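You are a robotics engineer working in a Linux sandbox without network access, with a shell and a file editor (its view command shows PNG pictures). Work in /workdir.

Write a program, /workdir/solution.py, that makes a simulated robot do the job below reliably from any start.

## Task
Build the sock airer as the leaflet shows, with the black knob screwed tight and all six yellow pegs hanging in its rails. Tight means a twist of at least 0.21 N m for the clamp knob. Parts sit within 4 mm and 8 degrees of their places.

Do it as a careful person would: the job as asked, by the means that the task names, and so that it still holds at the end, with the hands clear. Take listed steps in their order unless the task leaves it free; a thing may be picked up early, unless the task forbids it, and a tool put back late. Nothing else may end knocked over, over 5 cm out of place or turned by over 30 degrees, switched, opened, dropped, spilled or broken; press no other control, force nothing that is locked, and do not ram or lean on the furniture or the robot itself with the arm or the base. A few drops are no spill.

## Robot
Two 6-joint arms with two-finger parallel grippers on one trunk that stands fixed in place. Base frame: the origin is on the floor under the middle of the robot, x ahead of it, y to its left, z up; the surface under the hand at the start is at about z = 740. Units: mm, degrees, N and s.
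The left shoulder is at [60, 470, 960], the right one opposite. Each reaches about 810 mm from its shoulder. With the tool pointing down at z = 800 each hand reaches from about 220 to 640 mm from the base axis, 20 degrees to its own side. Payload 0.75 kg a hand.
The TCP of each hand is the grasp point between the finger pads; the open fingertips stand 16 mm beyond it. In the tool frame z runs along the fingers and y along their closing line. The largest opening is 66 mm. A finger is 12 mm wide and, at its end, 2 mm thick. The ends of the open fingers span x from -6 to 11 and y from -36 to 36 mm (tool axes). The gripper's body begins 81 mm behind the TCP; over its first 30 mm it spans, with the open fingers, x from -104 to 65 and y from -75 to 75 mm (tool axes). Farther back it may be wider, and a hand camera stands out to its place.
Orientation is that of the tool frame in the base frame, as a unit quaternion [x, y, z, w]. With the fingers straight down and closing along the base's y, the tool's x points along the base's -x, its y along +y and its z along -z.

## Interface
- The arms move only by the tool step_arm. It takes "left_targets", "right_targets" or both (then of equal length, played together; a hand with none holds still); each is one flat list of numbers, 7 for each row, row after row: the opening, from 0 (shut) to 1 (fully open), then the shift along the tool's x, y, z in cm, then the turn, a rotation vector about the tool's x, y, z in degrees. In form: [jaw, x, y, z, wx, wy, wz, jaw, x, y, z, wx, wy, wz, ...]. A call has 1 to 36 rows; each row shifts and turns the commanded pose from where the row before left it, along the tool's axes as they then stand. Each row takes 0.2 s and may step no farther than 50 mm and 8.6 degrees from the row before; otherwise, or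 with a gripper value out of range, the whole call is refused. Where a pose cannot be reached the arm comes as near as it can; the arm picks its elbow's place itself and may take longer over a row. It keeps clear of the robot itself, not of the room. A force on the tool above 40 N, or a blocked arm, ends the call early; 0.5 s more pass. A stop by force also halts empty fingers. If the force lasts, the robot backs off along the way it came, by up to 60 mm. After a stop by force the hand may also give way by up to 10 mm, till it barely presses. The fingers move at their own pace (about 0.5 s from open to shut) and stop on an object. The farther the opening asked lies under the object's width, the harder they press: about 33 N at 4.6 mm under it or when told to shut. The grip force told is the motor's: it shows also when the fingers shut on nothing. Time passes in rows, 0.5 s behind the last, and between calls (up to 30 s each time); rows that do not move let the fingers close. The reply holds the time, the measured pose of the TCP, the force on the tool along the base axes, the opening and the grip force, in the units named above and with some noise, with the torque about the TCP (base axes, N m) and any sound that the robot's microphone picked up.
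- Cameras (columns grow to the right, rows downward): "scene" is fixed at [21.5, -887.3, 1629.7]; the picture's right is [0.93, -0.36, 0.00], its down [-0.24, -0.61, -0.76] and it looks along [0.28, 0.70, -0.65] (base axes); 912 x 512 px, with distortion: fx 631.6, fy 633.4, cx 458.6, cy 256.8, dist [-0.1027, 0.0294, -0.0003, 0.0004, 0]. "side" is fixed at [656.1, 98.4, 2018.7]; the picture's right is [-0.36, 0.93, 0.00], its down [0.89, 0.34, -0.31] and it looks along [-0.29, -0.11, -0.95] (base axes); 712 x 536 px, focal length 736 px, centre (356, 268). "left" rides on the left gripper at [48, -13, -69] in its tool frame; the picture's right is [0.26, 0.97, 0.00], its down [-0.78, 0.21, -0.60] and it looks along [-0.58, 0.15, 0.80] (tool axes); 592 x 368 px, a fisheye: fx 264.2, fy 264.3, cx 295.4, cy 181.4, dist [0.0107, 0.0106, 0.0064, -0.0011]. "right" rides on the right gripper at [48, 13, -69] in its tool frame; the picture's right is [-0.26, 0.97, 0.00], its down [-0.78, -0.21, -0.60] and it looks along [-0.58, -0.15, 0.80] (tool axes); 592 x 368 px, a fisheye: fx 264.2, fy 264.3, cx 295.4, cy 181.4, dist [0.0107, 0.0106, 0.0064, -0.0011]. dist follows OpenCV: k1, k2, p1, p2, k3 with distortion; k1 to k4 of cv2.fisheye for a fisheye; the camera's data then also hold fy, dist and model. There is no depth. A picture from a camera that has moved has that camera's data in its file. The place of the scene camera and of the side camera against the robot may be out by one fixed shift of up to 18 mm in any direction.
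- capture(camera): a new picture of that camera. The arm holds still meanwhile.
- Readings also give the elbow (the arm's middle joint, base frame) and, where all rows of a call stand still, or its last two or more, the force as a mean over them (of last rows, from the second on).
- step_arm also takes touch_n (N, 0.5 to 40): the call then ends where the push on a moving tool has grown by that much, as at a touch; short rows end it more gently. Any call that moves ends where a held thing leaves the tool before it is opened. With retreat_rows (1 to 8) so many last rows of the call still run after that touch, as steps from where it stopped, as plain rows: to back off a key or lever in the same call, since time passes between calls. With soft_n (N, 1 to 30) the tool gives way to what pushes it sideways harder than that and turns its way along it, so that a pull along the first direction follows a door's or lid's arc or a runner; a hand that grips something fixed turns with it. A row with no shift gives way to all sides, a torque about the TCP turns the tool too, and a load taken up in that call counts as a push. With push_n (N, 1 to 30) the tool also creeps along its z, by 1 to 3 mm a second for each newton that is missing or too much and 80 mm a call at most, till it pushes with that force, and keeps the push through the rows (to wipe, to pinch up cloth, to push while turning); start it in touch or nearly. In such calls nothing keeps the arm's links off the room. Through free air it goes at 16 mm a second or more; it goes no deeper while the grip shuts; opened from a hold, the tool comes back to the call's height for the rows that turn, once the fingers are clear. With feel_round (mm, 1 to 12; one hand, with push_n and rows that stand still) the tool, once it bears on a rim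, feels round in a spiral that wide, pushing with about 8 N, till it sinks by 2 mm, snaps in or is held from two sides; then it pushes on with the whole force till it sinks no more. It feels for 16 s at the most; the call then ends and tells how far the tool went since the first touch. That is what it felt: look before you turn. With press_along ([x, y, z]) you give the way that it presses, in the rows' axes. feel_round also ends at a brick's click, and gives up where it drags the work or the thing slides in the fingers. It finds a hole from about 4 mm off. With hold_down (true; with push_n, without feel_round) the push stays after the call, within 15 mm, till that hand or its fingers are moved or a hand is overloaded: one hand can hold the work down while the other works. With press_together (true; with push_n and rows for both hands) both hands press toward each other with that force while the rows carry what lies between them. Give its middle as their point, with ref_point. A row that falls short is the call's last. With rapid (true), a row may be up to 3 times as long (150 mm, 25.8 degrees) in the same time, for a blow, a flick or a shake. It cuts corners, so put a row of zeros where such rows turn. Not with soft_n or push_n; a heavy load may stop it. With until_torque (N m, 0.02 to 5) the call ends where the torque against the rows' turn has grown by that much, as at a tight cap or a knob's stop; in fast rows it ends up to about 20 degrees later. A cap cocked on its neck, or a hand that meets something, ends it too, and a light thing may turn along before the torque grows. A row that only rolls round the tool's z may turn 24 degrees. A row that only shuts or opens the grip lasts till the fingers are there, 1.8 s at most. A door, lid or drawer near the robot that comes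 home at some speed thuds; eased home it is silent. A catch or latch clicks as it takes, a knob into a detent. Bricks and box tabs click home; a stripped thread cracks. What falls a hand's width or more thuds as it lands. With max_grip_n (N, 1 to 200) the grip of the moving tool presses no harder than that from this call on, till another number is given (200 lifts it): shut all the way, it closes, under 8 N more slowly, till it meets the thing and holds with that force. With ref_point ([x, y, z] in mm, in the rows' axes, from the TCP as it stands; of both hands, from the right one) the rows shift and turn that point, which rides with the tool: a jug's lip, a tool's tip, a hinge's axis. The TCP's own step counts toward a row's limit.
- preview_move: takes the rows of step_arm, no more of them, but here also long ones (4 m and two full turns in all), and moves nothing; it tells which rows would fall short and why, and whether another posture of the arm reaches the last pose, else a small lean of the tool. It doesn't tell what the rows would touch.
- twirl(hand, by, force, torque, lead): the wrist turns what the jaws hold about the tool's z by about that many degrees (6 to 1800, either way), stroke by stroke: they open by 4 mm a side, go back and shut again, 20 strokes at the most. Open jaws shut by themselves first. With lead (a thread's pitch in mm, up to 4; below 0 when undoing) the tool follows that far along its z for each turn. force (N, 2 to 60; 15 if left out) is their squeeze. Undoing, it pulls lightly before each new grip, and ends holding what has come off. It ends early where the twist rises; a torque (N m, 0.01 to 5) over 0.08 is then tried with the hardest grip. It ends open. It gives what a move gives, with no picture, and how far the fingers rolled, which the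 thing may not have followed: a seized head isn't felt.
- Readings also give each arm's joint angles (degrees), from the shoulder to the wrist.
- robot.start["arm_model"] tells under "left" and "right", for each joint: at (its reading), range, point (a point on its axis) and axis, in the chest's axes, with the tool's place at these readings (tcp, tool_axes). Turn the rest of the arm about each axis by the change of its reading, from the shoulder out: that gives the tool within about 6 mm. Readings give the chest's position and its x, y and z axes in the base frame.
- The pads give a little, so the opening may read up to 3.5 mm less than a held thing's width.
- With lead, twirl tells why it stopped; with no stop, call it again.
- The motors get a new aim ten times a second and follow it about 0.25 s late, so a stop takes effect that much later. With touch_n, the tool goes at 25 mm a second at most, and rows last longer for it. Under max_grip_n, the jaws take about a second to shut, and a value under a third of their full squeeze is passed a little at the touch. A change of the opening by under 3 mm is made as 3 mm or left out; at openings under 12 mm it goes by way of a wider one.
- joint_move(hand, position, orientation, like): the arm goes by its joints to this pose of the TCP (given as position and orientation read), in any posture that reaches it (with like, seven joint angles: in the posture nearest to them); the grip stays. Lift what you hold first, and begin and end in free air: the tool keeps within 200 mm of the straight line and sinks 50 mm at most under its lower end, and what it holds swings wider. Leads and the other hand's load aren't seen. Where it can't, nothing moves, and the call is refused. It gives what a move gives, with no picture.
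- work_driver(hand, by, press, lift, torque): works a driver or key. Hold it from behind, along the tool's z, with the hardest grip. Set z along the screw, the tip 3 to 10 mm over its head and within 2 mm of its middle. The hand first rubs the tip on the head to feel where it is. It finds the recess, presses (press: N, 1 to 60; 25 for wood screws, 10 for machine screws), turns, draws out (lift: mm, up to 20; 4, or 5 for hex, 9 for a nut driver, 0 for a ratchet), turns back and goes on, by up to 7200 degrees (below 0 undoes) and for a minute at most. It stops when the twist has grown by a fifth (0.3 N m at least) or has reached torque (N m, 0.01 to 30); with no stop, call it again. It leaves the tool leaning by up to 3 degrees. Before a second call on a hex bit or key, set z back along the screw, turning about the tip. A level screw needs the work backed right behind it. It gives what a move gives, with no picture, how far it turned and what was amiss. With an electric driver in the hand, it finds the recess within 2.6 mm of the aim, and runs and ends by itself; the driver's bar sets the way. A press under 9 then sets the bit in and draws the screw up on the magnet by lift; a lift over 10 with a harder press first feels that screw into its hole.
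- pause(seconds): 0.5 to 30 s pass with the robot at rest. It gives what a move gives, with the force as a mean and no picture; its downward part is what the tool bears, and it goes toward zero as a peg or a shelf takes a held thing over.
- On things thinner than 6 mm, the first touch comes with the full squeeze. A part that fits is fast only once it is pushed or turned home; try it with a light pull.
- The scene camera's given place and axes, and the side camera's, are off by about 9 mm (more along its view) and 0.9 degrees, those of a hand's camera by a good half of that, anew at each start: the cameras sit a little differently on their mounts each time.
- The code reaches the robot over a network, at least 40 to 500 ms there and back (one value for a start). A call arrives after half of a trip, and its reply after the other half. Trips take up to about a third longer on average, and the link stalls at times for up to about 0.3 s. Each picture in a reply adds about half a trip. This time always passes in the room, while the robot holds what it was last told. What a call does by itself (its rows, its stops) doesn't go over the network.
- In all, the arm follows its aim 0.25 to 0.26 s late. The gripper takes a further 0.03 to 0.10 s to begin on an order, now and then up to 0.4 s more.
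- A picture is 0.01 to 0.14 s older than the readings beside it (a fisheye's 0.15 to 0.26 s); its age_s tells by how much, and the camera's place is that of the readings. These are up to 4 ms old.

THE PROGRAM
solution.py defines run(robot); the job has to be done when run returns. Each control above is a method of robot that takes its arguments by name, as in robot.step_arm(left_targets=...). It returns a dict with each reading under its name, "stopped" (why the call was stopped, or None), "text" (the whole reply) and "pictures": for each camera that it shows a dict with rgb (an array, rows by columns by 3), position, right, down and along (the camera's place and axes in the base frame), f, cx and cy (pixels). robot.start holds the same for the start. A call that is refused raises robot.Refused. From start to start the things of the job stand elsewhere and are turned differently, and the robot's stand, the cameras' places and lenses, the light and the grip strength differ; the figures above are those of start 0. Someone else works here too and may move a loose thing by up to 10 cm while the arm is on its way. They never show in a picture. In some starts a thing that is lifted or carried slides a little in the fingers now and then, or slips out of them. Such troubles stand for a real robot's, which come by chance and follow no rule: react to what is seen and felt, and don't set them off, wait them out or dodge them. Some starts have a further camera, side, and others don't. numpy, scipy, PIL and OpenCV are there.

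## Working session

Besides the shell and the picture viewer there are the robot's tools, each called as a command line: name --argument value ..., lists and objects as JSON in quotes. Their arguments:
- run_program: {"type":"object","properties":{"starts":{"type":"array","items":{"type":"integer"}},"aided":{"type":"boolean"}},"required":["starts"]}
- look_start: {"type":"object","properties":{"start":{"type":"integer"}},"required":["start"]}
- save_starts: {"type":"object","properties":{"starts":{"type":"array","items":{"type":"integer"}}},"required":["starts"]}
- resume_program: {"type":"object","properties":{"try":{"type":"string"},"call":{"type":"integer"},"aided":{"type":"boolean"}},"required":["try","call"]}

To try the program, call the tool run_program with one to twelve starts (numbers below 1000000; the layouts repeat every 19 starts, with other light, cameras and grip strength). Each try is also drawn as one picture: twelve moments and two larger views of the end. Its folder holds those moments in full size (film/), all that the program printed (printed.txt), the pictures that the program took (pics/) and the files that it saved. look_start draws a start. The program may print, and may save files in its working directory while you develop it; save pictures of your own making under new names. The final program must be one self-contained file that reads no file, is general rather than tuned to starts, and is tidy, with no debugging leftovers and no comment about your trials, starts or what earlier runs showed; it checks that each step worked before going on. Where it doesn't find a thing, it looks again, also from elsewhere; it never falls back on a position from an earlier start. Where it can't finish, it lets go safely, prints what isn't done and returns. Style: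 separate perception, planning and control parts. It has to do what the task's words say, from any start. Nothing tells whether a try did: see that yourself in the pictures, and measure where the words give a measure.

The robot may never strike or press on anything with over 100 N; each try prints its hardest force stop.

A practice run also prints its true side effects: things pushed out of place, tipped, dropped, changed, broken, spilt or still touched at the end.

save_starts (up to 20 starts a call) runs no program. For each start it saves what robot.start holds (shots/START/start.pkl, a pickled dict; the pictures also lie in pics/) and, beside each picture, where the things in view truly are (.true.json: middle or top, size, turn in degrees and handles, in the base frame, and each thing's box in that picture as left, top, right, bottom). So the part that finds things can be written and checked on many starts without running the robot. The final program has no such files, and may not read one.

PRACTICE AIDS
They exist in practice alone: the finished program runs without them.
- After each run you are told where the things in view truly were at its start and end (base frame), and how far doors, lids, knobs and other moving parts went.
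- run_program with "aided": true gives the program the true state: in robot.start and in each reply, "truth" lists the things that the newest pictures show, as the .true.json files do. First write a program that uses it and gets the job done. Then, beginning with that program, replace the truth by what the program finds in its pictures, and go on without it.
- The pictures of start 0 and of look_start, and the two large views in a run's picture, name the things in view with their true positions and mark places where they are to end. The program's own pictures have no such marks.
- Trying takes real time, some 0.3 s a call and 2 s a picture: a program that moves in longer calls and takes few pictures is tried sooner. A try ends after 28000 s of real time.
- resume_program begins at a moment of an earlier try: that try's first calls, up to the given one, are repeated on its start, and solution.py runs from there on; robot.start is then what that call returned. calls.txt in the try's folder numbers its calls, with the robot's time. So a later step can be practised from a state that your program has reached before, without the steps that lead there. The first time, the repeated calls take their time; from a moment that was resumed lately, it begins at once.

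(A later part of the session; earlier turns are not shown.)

```bash
cd /workdir; ls; wc -l src/*
```

```text
__pycache__
all.py
dev
mont.py
pics
runs
shots
solution.py
src
start0
view
   174 src/a_geometry.py
   305 src/b_models.py
   285 src/c_vision.py
   278 src/d_finding.py
   171 src/d_watching.py
   168 src/e_planning.py
   135 src/e_world.py
   254 src/f_grasps.py
   179 src/g_control.py
   154 src/h_skills.py
   236 src/i_seating.py
   280 src/j_job.py
  2619 total
```

```bash
cd /workdir; cat src/a_geometry.py src/b_models.py src/c_vision.py
```

```text
"""Builds the sock airer with two arms, guided by the two hand cameras.

Parts of this file: geometry and kinematics, models of the things, perception, planning,
control, and the job itself. Lengths are in mm, angles in degrees, poses are 4 x 4 matrices.
"""
import collections
import copy
import functools
import heapq
import itertools

import cv2
import numpy as np
from scipy import ndimage
from scipy.optimize import linear_sum_assignment
from scipy.spatial.transform import Rotation

# ======================================================================================
# Geometry and kinematics
# ======================================================================================

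X, Y, Z = np.eye(3)
TABLE_Z = 740.0
SIDES = ("left", "right")


def shift(x=0.0, y=0.0, z=0.0):
    """Pure translation; the arguments may be arrays."""
    x, y, z = np.broadcast_arrays(x, y, z)
    pose = np.tile(np.eye(4), x.shape + (1, 1))
    pose[..., :3, 3] = np.stack([x, y, z], -1)
    return pose


def turn(axis, degrees):
    """Pure rotation about "x", "y" or "z"; the angle may be an array."""
    angle = np.radians(degrees)
    i, j = {"x": (1, 2), "y": (2, 0), "z": (0, 1)}[axis]
    pose = np.tile(np.eye(4), np.shape(angle) + (1, 1))
    pose[..., i, i] = pose[..., j, j] = np.cos(angle)
    pose[..., j, i] = np.sin(angle)
    pose[..., i, j] = -np.sin(angle)
    return pose


def pose_of(rotation, position):
    pose = shift(*np.moveaxis(position, -1, 0))
    pose[..., :3, :3] = rotation
    return pose


def inverse(pose):
    result = np.zeros_like(pose)
    result[..., :3, :3] = np.swapaxes(pose[..., :3, :3], -1, -2)
    result[..., :3, 3:] = -result[..., :3, :3] @ pose[..., :3, 3:]
    result[..., 3, 3] = 1.0
    return result


def carry(pose, points):
    """Points (n x 3) as seen from outside the frame or frames `pose`."""
    return points @ np.swapaxes(pose[..., :3, :3], -1, -2) + pose[..., None, :3, 3]


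def from_twist(twist):
    """Pose from a shift and a rotation vector."""
    return pose_of(Rotation.from_rotvec(twist[..., 3:], degrees=True).as_matrix(), twist[..., :3])


def to_twist(pose):
    rotation = Rotation.from_matrix(pose[..., :3, :3]).as_rotvec(degrees=True)
    return np.concatenate([pose[..., :3, 3], rotation], -1)


def adjoint(pose):
    """Matrix that turns a twist in the frame `pose` into the same twist in the outer frame."""
    rotation = pose[:3, :3]
    lever = np.radians(np.cross(pose[:3, 3], rotation.T).T)
    return np.block([[rotation, lever], [np.zeros((3, 3)), rotation]])


def length(vectors):
    return np.linalg.norm(vectors, axis=-1)


def unit(vectors):
    return vectors / (length(vectors)[..., None] + 1e-12)


def heading(direction):
    return np.degrees(np.arctan2(direction[..., 1], direction[..., 0]))


def angle_between(a, b):
    return np.degrees(np.arccos(np.clip((unit(a) * unit(b)).sum(-1), -1, 1)))


def gap(a, b):
    """Distance and angle between two poses."""
    twist = to_twist(inverse(a) @ b)
    return length(twist[..., :3]), length(twist[..., 3:])


POINTING_DOWN = turn("y", 180)
SHOULDERS = {"left": np.array([60.0, 470.0, 960.0]), "right": np.array([60.0, -470.0, 960.0])}
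MIRROR = np.array([-1, 1, 1, -1, 1, -1])
UPPER_ARM = (59.55, 300.0)
FOREARM = 300.0
WRIST_TO_TCP = 199.7
JOINT_LOW = np.array([-150.0, -70.0, 24.0, -120.0, 18.0, -168.0])
JOINT_HIGH = np.array([150.0, 66.0, 150.0, 120.0, 110.0, 168.0])


def link_frames(shoulder, joints):
    """Frames of the elbow, the wrist and the tool for joint angles (... x 6)."""
    q = np.moveaxis(np.asarray(joints, float), -1, 0)
    elbow = (shift(*shoulder) @ turn("z", q[0]) @ turn("y", q[1])
             @ shift(UPPER_ARM[0], 0, UPPER_ARM[1]) @ turn("y", q[2] - 90))
    wrist = elbow @ shift(FOREARM) @ turn("x", q[3]) @ turn("y", q[4])
    return elbow, wrist, wrist @ turn("x", q[5]) @ shift(WRIST_TO_TCP) @ turn("y", 90)


def solve_joints(shoulder, tool):
    """Joint angles for tool poses, elbow up and wrist bent down; NaN where out of reach."""
    wrist = tool[..., :3, 3] - WRIST_TO_TCP * tool[..., :3, 2] - shoulder
    reach, upper = length(wrist), np.hypot(*UPPER_ARM)
    crook = np.degrees(np.arctan2(*UPPER_ARM))
    with np.errstate(invalid="ignore"):
        at_shoulder = np.arccos((upper ** 2 + reach ** 2 - FOREARM ** 2) / (2 * upper * reach))
        at_elbow = np.arccos((upper ** 2 + FOREARM ** 2 - reach ** 2) / (2 * upper * FOREARM))
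    waist = np.degrees(np.arctan2(wrist[..., 1], wrist[..., 0]))
    lean = np.degrees(np.arctan2(length(wrist[..., :2]), wrist[..., 2]) - at_shoulder) - crook
    bend = 180 - np.degrees(at_elbow) + crook
    m = turn("y", 90 - lean - bend) @ turn("z", -waist) @ tool @ turn("y", -90)
    hand = np.degrees([np.arctan2(m[..., 1, 0], -m[..., 2, 0]),
                       np.arccos(np.clip(m[..., 0, 0], -1, 1)),
                       np.arctan2(m[..., 0, 1], m[..., 0, 2])])
    return np.stack([waist, lean, bend, *hand], -1)


def joint_margin(joints):
    """Degrees to the nearest end of the working range; negative outside of it."""
    margin = np.minimum(joints - JOINT_LOW, JOINT_HIGH - joints).min(-1)
    return np.nan_to_num(margin, nan=-99.0)


class ArmModel:
    """Where an arm's tool and camera truly are for given joint readings.

    `errors` holds the joints' offsets (6), the shift of the shoulder (3) and the shift and
    turn of the camera on its mount (6).
    """

    def __init__(self, side):
        self.side = side
        self.errors = np.zeros(15)
        s = 1.0 if side == "left" else -1.0
        axes = np.array([[0.256 * s, 0.967, 0], [-0.776, 0.205 * s, -0.596], [-0.576, 0.153 * s, 0.803]])
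        self.nominal_mount = pose_of(Rotation.from_matrix(axes.T).as_matrix(), [47.9, -12.7 * s, -69.0])

    def frames(self, joints):
        return link_frames(SHOULDERS[self.side] + self.errors[6:9], joints + self.errors[:6])

    def tool(self, joints):
        return self.frames(joints)[2]

    def mount(self):
        return self.nominal_mount @ from_twist(self.errors[9:])

    def camera(self, joints):
        return self.tool(joints) @ self.mount()

    def joints(self, tool):
        return solve_joints(SHOULDERS[self.side] + self.errors[6:9], tool) - self.errors[:6]


# ======================================================================================
# Models of the things
# ======================================================================================

class Shape:
    """A thing's solids (boxes and upright drums) and sample points along its edges.

    Each edge sample has a direction and the normals of the two faces that meet there.
    """

    def __init__(self, colour, step=4.0):
        self.colour, self.step = colour, step
        self.solids = []
        self.edges = np.zeros((0, 4, 3))
        self.hollow = np.zeros(0, bool)

    def looks(self):
        """The colour names that pictures may give to it."""
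        return {"wood": ("wood", "plain"), "plain": ("plain", "black"), "black": ("black", "plain")}.get(self.colour, (self.colour,))

    def _add(self, points, direction, first, second, hollow=False):
        samples = np.stack(np.broadcast_arrays(points, direction, first, second), 1)
        self.edges = np.concatenate([self.edges, samples])
        self.hollow = np.concatenate([self.hollow, np.full(len(samples), hollow)])

    def line(self, a, b, first, second, hollow=False, step=None):
        a, b = np.array(a, float), np.array(b, float)
        count = max(2, round(length(b - a) / (step or self.step)))
        along = (np.arange(count)[:, None] + 1) / (count + 1)
        self._add(a + (b - a) * along, unit(b - a), first, second, hollow)

    def rim(self, centre, hx, hy, facing, hollow=False, corner=0.0):
        """A level rectangle on a face that looks up (facing 1) or down (-1)."""
        out, step = (-1, 2.0) if hollow else (1, None)
        for s in (1, -1):
            for along, across in (((hx - corner) * X, s * hy * Y), ((hy - corner) * Y, s * hx * X)):
                self.line(centre + across - along, centre + across + along,
                          facing * Z, out * unit(across), hollow, step)

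    def ring(self, radius, z, facing, hollow=False):
        angles = np.linspace(0, 2 * np.pi, max(16, round(6.3 * radius / self.step)), endpoint=False)
        out = np.stack([np.cos(angles), np.sin(angles), 0 * angles], 1)
        self._add(out * radius + z * Z, np.cross(Z, out), facing * Z, -out if hollow else out, hollow)

    def uprights(self, hx, hy, z0, z1, x=0.0):
        for sx, sy in itertools.product((1, -1), repeat=2):
            self.line([x + sx * hx, sy * hy, z0], [x + sx * hx, sy * hy, z1], sx * X, sy * Y)

    def solid(self, hx, hy, z0, z1, x=0.0, is_round=False):
        self.solids.append((np.array([x, 0, (z0 + z1) / 2]), np.array([hx, hy, (z1 - z0) / 2]), is_round))

    def box(self, hx, hy, z0, z1, x=0.0, corner=0.0):
        self.solid(hx, hy, z0, z1, x)
        self.rim(np.array([x, 0, z1]), hx, hy, 1, corner=corner)
        self.rim(np.array([x, 0, z0]), hx, hy, -1, corner=corner)
        if corner < 4:
            self.uprights(hx - 0.2 * corner, hy - 0.2 * corner, z0, z1, x)

    def drum(self, radius, z0, z1):
        self.solid(radius, radius, z0, z1, is_round=True)
        self.ring(radius, z1, 1)
        self.ring(radius, z0, -1)

    def slot(self, x, y, hx, hy, z0, z1):
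        """A rectangular hole through the thing."""
        self.rim(np.array([x, y, z1]), hx, hy, 1, hollow=True)
        self.rim(np.array([x, y, z0]), hx, hy, -1, hollow=True)

    def corners(self):
        signs = np.array(list(itertools.product((-1, 1), repeat=3)))
        return np.concatenate([centre + half * signs for centre, half, _ in self.solids])

    def middle(self):
        return (self.corners.min(0) + self.corners.max(0)) / 2

    def radius(self):
        return length(self.corners - self.middle).max()

    def distance(self, points):
        """Signed distance of points, given in the shape's frame, from its surface."""
        nearest = np.full(points.shape[:-1], np.inf)
        for centre, half, is_round in self.solids:
            beyond = np.abs(points - centre) - half
            if is_round:
                beyond[..., 0], beyond[..., 1] = length((points - centre)[..., :2]) - half[0], -np.inf
            nearest = np.minimum(nearest, length(np.maximum(beyond, 0)) + np.minimum(beyond.max(-1), 0))
        return nearest

    def cloud(self, step, low, high):
        """Points of a regular grid whose distance from the surface lies between two bounds."""
        reach = np.floor((self.corners.max(0) - self.middle + max(high, 0)) / step)
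        grid = np.stack(np.meshgrid(*(np.arange(-n, n + 1) * step for n in reach)), -1).reshape(-1, 3) + self.middle
        distance = self.distance(grid)
        return grid[(distance >= low) & (distance <= high)]

    def outline_from(self, eye):
        """Edge samples, with the sides of the drums as they appear from `eye`."""
        sides = Shape(self.colour, self.step / 2)
        for centre, half, is_round in self.solids:
            distance = length(eye[:2] - centre[:2])
            if is_round and half[2] > 8 and distance > 1.5 * half[0]:
                towards = unit((eye - centre) * [1, 1, 0])
                cosine = half[0] / distance
                for s in (1, -1):
                    out = cosine * towards + s * np.sqrt(1 - cosine ** 2) * np.cross(Z, towards)
                    foot = centre + out * half[0]
                    sides.line(foot - Z * half[2], foot + Z * half[2], towards, -towards)
        return np.concatenate([self.edges, sides.edges]), np.concatenate([self.hollow, sides.hollow])


BASE_RADIUS, PLATE_TOP, SOCKET_TOP, POST_SEAT = 70.0, 14.0, 50.0, 16.0
POST_SHOULDER, SPIGOT_TOP, STUD_TOP = 150.0, 180.0, 202.0
HUB_HEIGHT, RAIL_HEIGHT, DISC_HEIGHT, KNOB_HEIGHT, PEG_STEM = 12.0, 18.0, 10.0, 22.0, 50.0
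PEG_HOLES = {"white rail": (-112.3, -62.2, 62.2, 112.3), "red rail": (-85.2, 85.2)}


def rail_shape(name, colour, half_length, bridge):
    rail = Shape(colour)
    arm = (half_length - 13.2) / 2
    for s in (1, -1):
        rail.box(arm, 12.45, 0, RAIL_HEIGHT, x=s * (13.2 + arm))
        for z, facing in zip(bridge, (-Z, Z)):
            rail.line([-13, s * 12.45, z], [13, s * 12.45, z], facing, s * Y)
    rail.solid(13.2, 12.45, *bridge)
    rail.slot(0, 0, 6.2, 6.2, *bridge)
    for x in PEG_HOLES[name]:
        rail.slot(x, 0, 6.4, 5.4, 0, RAIL_HEIGHT)
    return rail


def make_shapes():
    base = Shape("plain", 5.0)
    base.drum(BASE_RADIUS - 0.5, 1.9, PLATE_TOP)
    base.solid(16, 16, PLATE_TOP, SOCKET_TOP)
    base.rim(SOCKET_TOP * Z, 16, 16, 1, corner=2)
    base.rim(SOCKET_TOP * Z, 9.2, 9.2, 1, hollow=True)
    base.uprights(15.7, 15.7, 16, SOCKET_TOP - 2)

    post = Shape("plain", 3.0)
    post.box(8.9, 8.9, 0, POST_SHOULDER + 0.3)
    post.solid(5.9, 5.9, POST_SHOULDER, SPIGOT_TOP)
    post.uprights(5.9, 5.9, POST_SHOULDER, SPIGOT_TOP - 2)
    post.rim((SPIGOT_TOP - 1.7) * Z, 5.9, 5.9, 1)
    post.solid(4, 4, SPIGOT_TOP, STUD_TOP, is_round=True)
    post.ring(3.8, STUD_TOP, 1)

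    hub = Shape("blue")
    hub.box(27, 27, 0, HUB_HEIGHT, corner=6)
    hub.slot(0, 0, 6.15, 6.15, 0, HUB_HEIGHT)

    disc = Shape("blue", 3.0)
    disc.drum(24.7, 0, DISC_HEIGHT)
    disc.ring(4.7, DISC_HEIGHT, 1, hollow=True)
    disc.ring(4.7, 0, -1, hollow=True)

    knob = Shape("black", 2.5)
    knob.drum(15.2, 0, KNOB_HEIGHT)

    peg = Shape("yellow", 2.5)
    peg.solid(5.9, 4.95, 0, PEG_STEM)
    peg.uprights(5.9, 4.95, 0, PEG_STEM)
    peg.rim(0 * Z, 5.9, 4.95, -1)
    peg.box(9.95, 9, PEG_STEM, 64.3, corner=2)

    post_block = Shape("wood", 5.0)
    post_block.box(35, 35, 0, 40, corner=2)

    peg_block = Shape("wood", 6.0)
    peg_block.box(72, 48, 0, 36, corner=2)
    for x, y in itertools.product((-52, 0, 52), (-28, 28)):
        peg_block.rim(np.array([x, y, 36]), 6.5, 6.5, 1, hollow=True)

    cover = Shape("clear")
    cover.drum(27.5, 0, 106)

    return {"base": base, "post": post, "hub": hub, "disc": disc, "knob": knob, "peg": peg,
            "white rail": rail_shape("white rail", "plain", 127.2, (0, 9)),
            "red rail": rail_shape("red rail", "red", 100.0, (9, RAIL_HEIGHT)),
            "post block": post_block, "peg block": peg_block, "cover": cover}


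SHAPES = make_shapes()
ON_SIDE, ON_END, UPSIDE_DOWN = turn("x", 90), turn("y", 90), turn("x", 180)
WAYS_TO_REST = {
    "post": [np.eye(4), ON_SIDE],
    "hub": [np.eye(4), ON_SIDE],
    "white rail": [np.eye(4), ON_END, ON_END.T, ON_SIDE],
    "red rail": [np.eye(4), ON_END, ON_END.T, ON_SIDE],
    "disc": [np.eye(4), ON_SIDE],
    "knob": [np.eye(4), ON_SIDE],
    "peg": [np.eye(4), turn("x", 85.4), turn("y", 85.4), UPSIDE_DOWN],
}
TURN_SYMMETRY = {"base": 4, "post": 4, "hub": 4, "post block": 4, "disc": 24, "knob": 24, "cover": 24}


def resting_poses(kind):
< truncated lines 376-489 >
...it__(self, picture, model, joints, opening):
        self.image = picture["rgb"].astype(np.float32)
        self.focal = np.array([picture["f"], picture["fy"]])
        self.centre = np.array([picture["cx"], picture["cy"]])
        self.lens = np.array(picture["dist"])
        self.model, self.joints, self.opening = model, joints, opening
        self.place()
        self.mask_fingers()

    def place(self, correction=(0, 0, 0, 0, 0, 0)):
        """Puts the camera where the arm's model has it, apart from a small correction."""
        self.camera = self.model.camera(self.joints) @ from_twist(np.array(correction, float))
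        self.tool = self.camera @ inverse(self.model.mount())

    def mask_fingers(self):
        """Marks the pixels that show the fingers or lie outside the lens's circle."""
        rim = np.ones(self.image.shape[:2], np.uint8)
        cv2.circle(rim, tuple(int(c) for c in self.centre), 287, 0, -1)
        rim[:4] = rim[-4:] = rim[:, :4] = rim[:, -4:] = 1
        self.hidden = (rim > 0) | self.covered_by(carry(self.tool, hull) for hull in finger_hulls(self.opening))

    def covered_by(self, hulls):
        """The pixels in or next to the outlines of convex sets of points."""
        mask = np.zeros(self.image.shape[:2], np.uint8)
        steps = np.linspace(0, 1, 8, endpoint=False)[:, None]
        for hull in hulls:
            points = carry(inverse(self.camera), hull)
            if points[:, 2].max() > 2:
                points[:, 2] = np.maximum(points[:, 2], 2)
                flat = (points[:, :2] / points[:, 2:]).astype(np.float32)
                corners = unit(points[cv2.convexHull(flat, returnPoints=False)[:, 0]])
                border = corners[:, None] * (1 - steps) + np.roll(corners, -1, 0)[:, None] * steps
                cv2.fillPoly(mask, [np.round(self.pixels(border.reshape(-1, 3))).astype(np.int32)], 1)
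        return cv2.dilate(mask, np.ones((7, 7), np.uint8)) > 0

    def _stretch(self, angle):
        k, square = self.lens.astype(angle.dtype), angle * angle
        return 1 + square * (k[0] + square * (k[1] + square * (k[2] + square * k[3])))

    def pixels(self, points):
        """Pixels of points given in the camera's frame."""
        radius = np.hypot(points[..., 0], points[..., 1]) + 1e-6
        angle = np.arctan2(radius, points[..., 2])
        return points[..., :2] * (angle * self._stretch(angle) / radius)[..., None] * self.focal + self.centre

    def project(self, points):
        return self.pixels(carry(inverse(self.camera), points))

    def rays(self, pixels):
        """Directions, in the camera's frame, that belong to pixels."""
        flat = (pixels - self.centre) / self.focal
        angle = radius = length(flat) + 1e-9
        for _ in range(6):
            angle = radius / self._stretch(angle)
        return np.concatenate([flat * (np.sin(angle) / radius)[..., None], np.cos(angle)[..., None]], -1)

    def cells(self, pixels):
        """Row and column indices of pixels; those outside fall on the hidden border."""
        height, width = self.hidden.shape
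        cells = np.clip(pixels + 0.5, 0, [width - 1, height - 1]).astype(int)
        return cells[..., 1], cells[..., 0]

    def contrast_across(self, pixels, normals, reach):
        """Colour contrast along short lines across an edge: offsets, and one row for each line."""
        offsets = np.arange(-reach - 1, reach + 1.01, 0.5)
        lines = pixels[:, None] + normals[:, None] * offsets[:, None]
        colours = 0
        for side in (-1, 0, 1):
            at = (lines + side * normals[:, None, ::-1] * [1, -1]).astype(np.float32)
            colours += cv2.remap(self.image, at, None, cv2.INTER_CUBIC, borderMode=cv2.BORDER_REPLICATE) / 3
        change = length(colours[:, 4:] - colours[:, :-4])
        return offsets[2:-2], change / (colours[:, 2:-2].mean(-1) + 40) * 160

    def edge_maps(self):
        """For each of eight directions, how clear an edge across it lies near each pixel."""
        logs = np.log(cv2.GaussianBlur(self.image, (0, 0), 1.0) + 40)
        slopes = np.stack([cv2.Sobel(logs, cv2.CV_32F, *order, scale=2) for order in ((1, 0), (0, 1))], -1)
        across = [length(slopes @ way) for way in turn("z", np.arange(8) * 22.5)[:, :2, 0].astype(np.float32)]
        maps = (cv2.dilate(np.clip(across[k] - 2 * across[k - 4], 0, 1), np.ones((3, 3))) for k in range(8))
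        return np.where(self.hidden, 0.2, [cv2.GaussianBlur(edges, (0, 0), 1.2) for edges in maps])


def blocked(eye, points, thing, margin):
    """Which of the points the thing, grown by `margin`, hides from `eye`."""
    eye, points = carry(inverse(thing.pose), eye[None])[0], carry(inverse(thing.pose), points)
    way = points - eye + 1e-9
    hit = np.zeros(len(points), bool)
    for centre, half, is_round in thing.shape.solids:
        ends = (centre - eye + np.array([[[-1]], [[1]]]) * (half + margin)) / way
        enter, leave = ends.min(0).max(1), ends.max(0).min(1)
        if is_round:
            a, b = (way[:, :2] ** 2).sum(1), way[:, :2] @ (eye - centre)[:2]
            root = np.sqrt(np.maximum(b * b - a * (length((eye - centre)[:2]) ** 2 - (half[0] + margin) ** 2), 0))
            enter, leave = np.maximum(enter, (-b - root) / a), np.minimum(leave, (-b + root) / a)
        hit |= (enter < leave) & (enter < 1) & (leave > 0)
    return hit


class EdgeSamples:
    """Points on model edges as one view should show them, and where it does show edges."""

    def __init__(self, view, frame, points, directions, spacing):
        self.view, self.points = view, points
        local = carry(frame, points)
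        self.pixels = view.pixels(local)
        tangents = (view.pixels(carry(frame, points + 0.1 * directions)) - self.pixels) / 0.1
        self.normals = unit(tangents)[:, ::-1] * [-1, 1]
        self.worth = np.minimum(length(tangents) * spacing / 3, 1)
        self.weights = self.worth

    @classmethod
    def of(cls, view, thing, others):
        """The edges of the thing that neither it, the fingers nor the other things hide."""
        eye = view.camera[:3, 3]
        own_eye = carry(inverse(thing.pose), eye[None])[0]
        edges, hollow = thing.shape.outline_from(own_eye)
        sight = own_eye - edges[:, 0]
        facing = (unit(sight)[:, None] * edges[:, 2:]).sum(-1)
        thin = (facing.min(1) > 0) & (facing.min(1) < length(sight) / 900)
        keep = np.where(hollow, facing[:, 0] > 0.15, (facing.max(1) > 0.05) & ~thin)
        edges = edges[keep]
        world = carry(thing.pose, edges[:, 0])
        keep = ~view.hidden[view.cells(view.project(world))] & ~blocked(eye, world, thing, -0.6)
        for other in others:
            if other is not thing and keep.any() and may_overlap(eye, thing, other):
                keep &= ~blocked(eye, world + unit(eye - world) * 3, other, 0.8)
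        return cls(view, inverse(view.camera) @ thing.pose, edges[keep, 0], edges[keep, 1], thing.shape.step)

    def match(self, spread, share=0.0):
        """Takes for each sample the best edge within some `spread` pixels that has a share of the top contrast."""
        offsets, contrast = self.view.contrast_across(self.pixels, self.normals, max(3, round(2.5 * spread)))
        inner = contrast[:, 1:-1]
        peaks = (inner >= contrast[:, :-2]) & (inner > contrast[:, 2:]) & (inner > np.maximum(9, share * inner.max(1, keepdims=True)))
        merit = peaks * np.sqrt(inner) * np.exp(-offsets[1:-1] ** 2 / (2 * spread ** 2))
        best, rows = merit.argmax(1) + 1, np.arange(len(merit))
        a, b, c = (contrast[rows, best + k] for k in (-1, 0, 1))
        self.offsets = offsets[best] + 0.25 * (a - c) / np.minimum(a - 2 * b + c, -1e-6)
        self.found = self.pixels + self.normals * self.offsets[:, None]
        self.weights = self.worth * (merit.max(1) > 0) * np.minimum(b / 35, 1)
        return self

    def linearise(self, frame):
        """Misfits in pixels, and their slopes for a twist of the points in their own frame."""
        local = carry(frame, self.points)
        pixels = self.view.pixels(local)
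        moved = self.view.pixels(local + 0.01 * frame[:3, :3].T[:, None])
        slopes = ((moved - pixels) * self.normals).sum(-1).T / 0.01
        return pixels, np.hstack([slopes, np.radians(np.cross(self.points, slopes))])

    def equations(self, frame, spread):
        """Robust normal equations for a twist of the points in their own frame."""
        pixels, slopes = self.linearise(frame)
        misfit = ((pixels - self.found) * self.normals).sum(1)
        weighted = slopes * (self.weights / (1 + (2 * misfit / spread) ** 2) / spread ** 2)[:, None]
        return weighted.T @ slopes, weighted.T @ misfit

    def support(self):
        """How much of the outline the picture bears out, and how much it could."""
        borne_out = np.sqrt(self.weights * self.worth) * np.exp(-self.offsets ** 2 / 0.9)
        return np.array([borne_out.sum(), self.worth.sum()])


def may_overlap(eye, a, b):
    """Whether two things can overlap in a picture taken from `eye`."""
    sights = [thing.middle() - eye for thing in (a, b)]
    sizes = [min(1, thing.shape.radius / length(sight)) for thing, sight in zip((a, b), sights)]
    return angle_between(*sights) < np.degrees(np.arcsin(sizes).sum())


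def likely_moves(views, things, screens, frame, bounds):
    """A few unlike moves of the things together, each a bounded twist in `frame`, that lay their edges on the pictures' edges."""
    moves = frame @ from_twist(np.random.default_rng(0).uniform(-1, 1, (7000, 6)) * bounds) @ inverse(frame)
    scores = np.zeros(len(moves))
    for view in views:
        maps, seen_moves = view.edge_maps(), (inverse(view.camera) @ moves).astype(np.float32)
        for thing in things:
            samples = EdgeSamples.of(view, thing, [*things, *screens])
            some = slice(None, None, len(samples.points) // 110 + 1)
            cells = view.cells(view.pixels(carry(seen_moves, carry(thing.pose, samples.points[some]).astype(np.float32))))
            directions = np.round(heading(samples.normals[some]) / 22.5).astype(int) % 8
            scores += maps[(directions, *cells)] @ samples.worth[some] * some.step
    corners, chosen = carry(moves, np.concatenate([carry(thing.pose, thing.shape.corners[::5]) for thing in things])), []
    for _ in range(4):
        chosen.append(scores.argmax())
        scores[length(corners - corners[chosen[-1]]).max(1) < 4] = -1
    return moves[chosen]


def freedom(thing, frame, spreads):
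    """The thing's own twists that stand for one standard deviation along each axis of `frame`."""
    return adjoint(inverse(thing.pose) @ frame) * np.asarray(spreads, float)


def lying_freedom(thing, mm, degrees):
    """Freedom of a thing that rests on the table."""
    return freedom(thing, shift(*thing.middle()), [mm, mm, 0, 0, 0, degrees])


ARM_SPREADS = np.array([1.5, 1.5, 1.5, 3, 3, 3, 8, 8, 10, 3, 3, 6, 0.4, 0.4, 0.4])
VIEW_SPREADS = np.array([0.6, 0.6, 0.6, 0.12, 0.12, 0.12])
STILL = np.zeros(6)


def error_slopes(pose_now, model):
    """Twists of `pose_now()` for one standard deviation of each of the arm's errors."""
    errors, before, slopes = model.errors, inverse(pose_now()), []
    for nudge in 0.01 * np.diag(ARM_SPREADS):
        model.errors = errors + nudge
        slopes.append(before @ pose_now())
    model.errors = errors
    return to_twist(np.array(slopes)).T / 0.01


def adjust(views, loose, schedule, joined=None, screens=(), view_spreads=VIEW_SPREADS, calibrate=False):
    """Moves things, and the cameras a little, till the things' edges lie on those in the pictures.

    `loose` maps things to their own freedom, `joined` some of them to one that they share, and
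    `screens` only hide. `schedule` gives the search widths in pixels. With `calibrate` the arms' errors
    are fitted too, helped by the fingers' outline. Returns the support for each thing.
    """
    models = list(dict.fromkeys(view.model for view in views)) if calibrate else []
    joined, columns, size = joined or {}, {}, 0
    for item in [*views, *loose, *models, "shared"]:
        width = 15 if item in models else 6
        columns[item], size = np.arange(size, size + width), size + width
    x = np.zeros(size)
    for model in models:
        x[columns[model]] = model.errors / ARM_SPREADS
    first_poses = {thing: thing.pose for thing in loose}
    things = list(loose)

    def settle():
        for model in models:
            model.errors = x[columns[model]] * ARM_SPREADS
        for view in views if view_spreads.any() else ():
            view.place(x[columns[view]] * view_spreads)
        for thing, twists in loose.items():
            together = from_twist(joined[thing] @ x[columns["shared"]]) if thing in joined else np.eye(4)
            thing.pose = first_poses[thing] @ together @ from_twist(twists @ x[columns[thing]])

    def add(samples, frame, spread, *blocks):
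        matrix, vector = samples.equations(frame, spread)
        index = np.concatenate([columns[item] for item, _ in blocks])
        slopes = np.hstack([slope for _, slope in blocks])
        normal[np.ix_(index, index)] += slopes.T @ matrix @ slopes
        gradient[index] += slopes.T @ vector

    settle()
    for spread in schedule:
        seen = {(view, thing): EdgeSamples.of(view, thing, [*things, *screens]) for view in views for thing in things}
        seen = {key: samples.match(spread) for key, samples in seen.items() if len(samples.points) > 3}
        fingers, arm_slopes = {}, {}
        for view in views if calibrate else ():
            view.mask_fingers()
            mount = view.model.mount()
            outline = finger_outline(view.opening, mount[:3, 3])
            fingers[view] = EdgeSamples(view, inverse(mount), *outline, 2.0).match(2 * spread - 1, share=0.7)
            arm_slopes[view] = error_slopes(lambda v=view: v.model.camera(v.joints), view.model)
        for _ in range(2):
            normal, gradient = np.eye(size), x.copy()
            for (view, thing), samples in seen.items():
                frame = inverse(view.camera) @ thing.pose
                from_camera = -adjoint(inverse(frame))
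                blocks = [(view, from_camera * view_spreads), (thing, loose[thing])]
                blocks += [("shared", joined[thing])] if thing in joined else []
                blocks += [(view.model, from_camera @ arm_slopes[view])] if calibrate else []
                add(samples, frame, spread, *blocks)
            for view, samples in fingers.items():
                mount = view.model.mount()
                add(samples, inverse(mount), 2 * spread - 1, (view.model, -adjoint(mount) @ np.diag(ARM_SPREADS)[9:]))
            x -= np.linalg.solve(normal, gradient)
            settle()
    support = {thing: np.array([0.0, 3.0]) for thing in things}
    for (_, thing), samples in seen.items():
        support[thing] += samples.support()
    return {thing: found / possible for thing, (found, possible) in support.items()}
```

```bash
cd /workdir; sed -n 195,305p src/b_models.py; sed -n 1,12p src/c_vision.py
```

```text
    "knob": [np.eye(4), ON_SIDE],
    "peg": [np.eye(4), turn("x", 85.4), turn("y", 85.4), UPSIDE_DOWN],
}
TURN_SYMMETRY = {"base": 4, "post": 4, "hub": 4, "post block": 4, "disc": 24, "knob": 24, "cover": 24}


def resting_poses(kind):
    """The ways a thing can rest on the table, with its middle over the origin."""
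    shape, poses = SHAPES[kind], []
    for attitude in WAYS_TO_REST.get(kind, [np.eye(4)]):
        x, y, _ = carry(attitude, shape.middle[None])[0]
        lowest = carry(attitude, shape.edges[:, 0])[:, 2].min() - (1.9 if kind == "base" else 0)
        poses.append(shift(-x, -y, TABLE_Z - lowest) @ attitude)
    return poses


def symmetries(kind):
    """The turns about its own axis that leave a thing looking the same."""
    return turn("z", np.arange(0, 360, 360 / TURN_SYMMETRY.get(kind, 2)))


class Thing:
    """One thing in the room, with its pose in the base frame.

    Where it cannot be gripped squarely, the closing fingers are left to turn it by `skew`.
    """

    def __init__(self, kind, pose):
        self.kind, self.shape, self.pose, self.skew = kind, SHAPES[kind], pose, 0

    def pose_in_grip(self):
        return shift(*self.middle()) @ turn("z", self.skew) @ shift(*-self.middle()) @ self.pose

    def middle(self):
        return carry(self.pose, self.shape.middle[None])[0]

    def turned_over(self):
        """Its pose after half a turn about its own x axis."""
        return self.pose @ shift(*self.shape.middle) @ UPSIDE_DOWN @ shift(*-self.shape.middle)

    def lowest(self):
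        return carry(self.pose, self.shape.edges[:, 0])[:, 2].min()

    def hulls(self):
        """For each solid, points whose convex hull is that solid."""
        for centre, half, is_round in self.shape.solids:
            flat = carry(turn("z", np.arange(0, 360, 30)), X[None])[:, 0] if is_round else [X + Y, X - Y, Y - X, -X - Y]
            yield carry(self.pose, centre + half * np.concatenate([np.array(flat) + Z, np.array(flat) - Z]))

    def around(self, point, radius):
        """A copy of the thing that has only the edges near a point."""
        part, near = copy.copy(self), length(carry(self.pose, self.shape.edges[:, 0]) - point) < radius
        part.shape = copy.copy(self.shape)
        part.shape.edges, part.shape.hollow = self.shape.edges[near], self.shape.hollow[near]
        return part

    def distance(self, points):
        return self.shape.distance((points - self.pose[:3, 3]) @ self.pose[:3, :3])


def make_airer():
    """The parts in the leaflet's order, placed in the frame of the airer's base."""
    hub = POST_SEAT + POST_SHOULDER
    rails = {"white rail": shift(z=hub + HUB_HEIGHT), "red rail": shift(z=hub + HUB_HEIGHT) @ turn("z", 90)}
    disc = hub + HUB_HEIGHT + RAIL_HEIGHT
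    stack = {"base": np.eye(4), "post": shift(z=POST_SEAT), "hub": shift(z=hub), **rails,
             "disc": shift(z=disc), "knob": shift(z=disc + DISC_HEIGHT)}
    pegs = [Thing("peg", pose @ shift(x, 0, RAIL_HEIGHT - PEG_STEM)) for name, pose in rails.items() for x in PEG_HOLES[name]]
    return [Thing(kind, pose) for kind, pose in stack.items()] + pegs


AIRER = make_airer()
KIT = [part.kind for part in AIRER]
POST, KNOB = KIT.index("post"), KIT.index("knob")
HOLDERS = [None, 0, 1, 1, 1, 1, 1, 3, 3, 3, 3, 4, 4]
INSERTED = ("post", "peg")
# How far above its seat a part first meets its counterpart.
ENTRY = {"post": 34, "hub": 52, "white rail": 40, "red rail": 31, "disc": 22, "knob": 12, "peg": 50}
PAD = np.array([3.8, 0.0, 11.0])
SQUARE, ROUND = turn("z", np.arange(0, 360, 90)), turn("z", np.arange(0, 360, 15))


def within_holder(index):
    """The pose of a part of the airer in the frame of the part that takes it."""
    return inverse(AIRER[HOLDERS[index]].pose) @ AIRER[index].pose


def finger_section(z, opening, inner, outer):
    """Corners of a cut through the finger on the tool's +y side."""
    back = 16 - z
    return [[x, opening / 2 + y, z] for x in (-1.5 - 0.352 * back, 9 + 0.2 * back) for y in (inner, outer)]


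def finger_hulls(opening):
    """Convex pieces that together cover both fingers, in the tool frame."""
    blade = finger_section(16, opening, 0, 2) + finger_section(-35, opening, 4.8, 24)
    root = finger_section(-35, opening, 4, 38) + finger_section(-67, opening, 7, 38)
    return [np.array(piece) * [1, s, 1] for piece in (blade, root) for s in (1, -1)]


def finger_outline(opening, eye):
    """Points and directions of the fingers' edges that stand out as seen from `eye`."""
    edges = Shape("black", 2.0)
    for s in (1, -1):
        tip, knuckle = (np.array(finger_section(z, opening, 0.095 * (16 - z), 2 + 0.433 * (16 - z))) * [1, s, 1]
                        for z in (12, -18))
        edges.line(tip[3], knuckle[3], Z, Z)
        if opening > 25 and opening / 2 - s * eye[1] > 12:
            edges.line(tip[0], tip[0] + 1.55 * (knuckle[0] - tip[0]), Z, Z)
            edges.line([-1, s * opening / 2, 16], [7, s * opening / 2, 16], Z, Z, step=1.3)
    return edges.edges[:, 0], edges.edges[:, 1]


# ======================================================================================
# Perception: pictures, and fitting the things' edges to them
# ======================================================================================

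class View:
    """One picture of a hand camera, with the joint readings and the opening at that moment."""

    def __init__(self, picture, model, joints, opening):
        self.image = picture["rgb"].astype(np.float32)
        self.focal = np.array([picture["f"], picture["fy"]])
```

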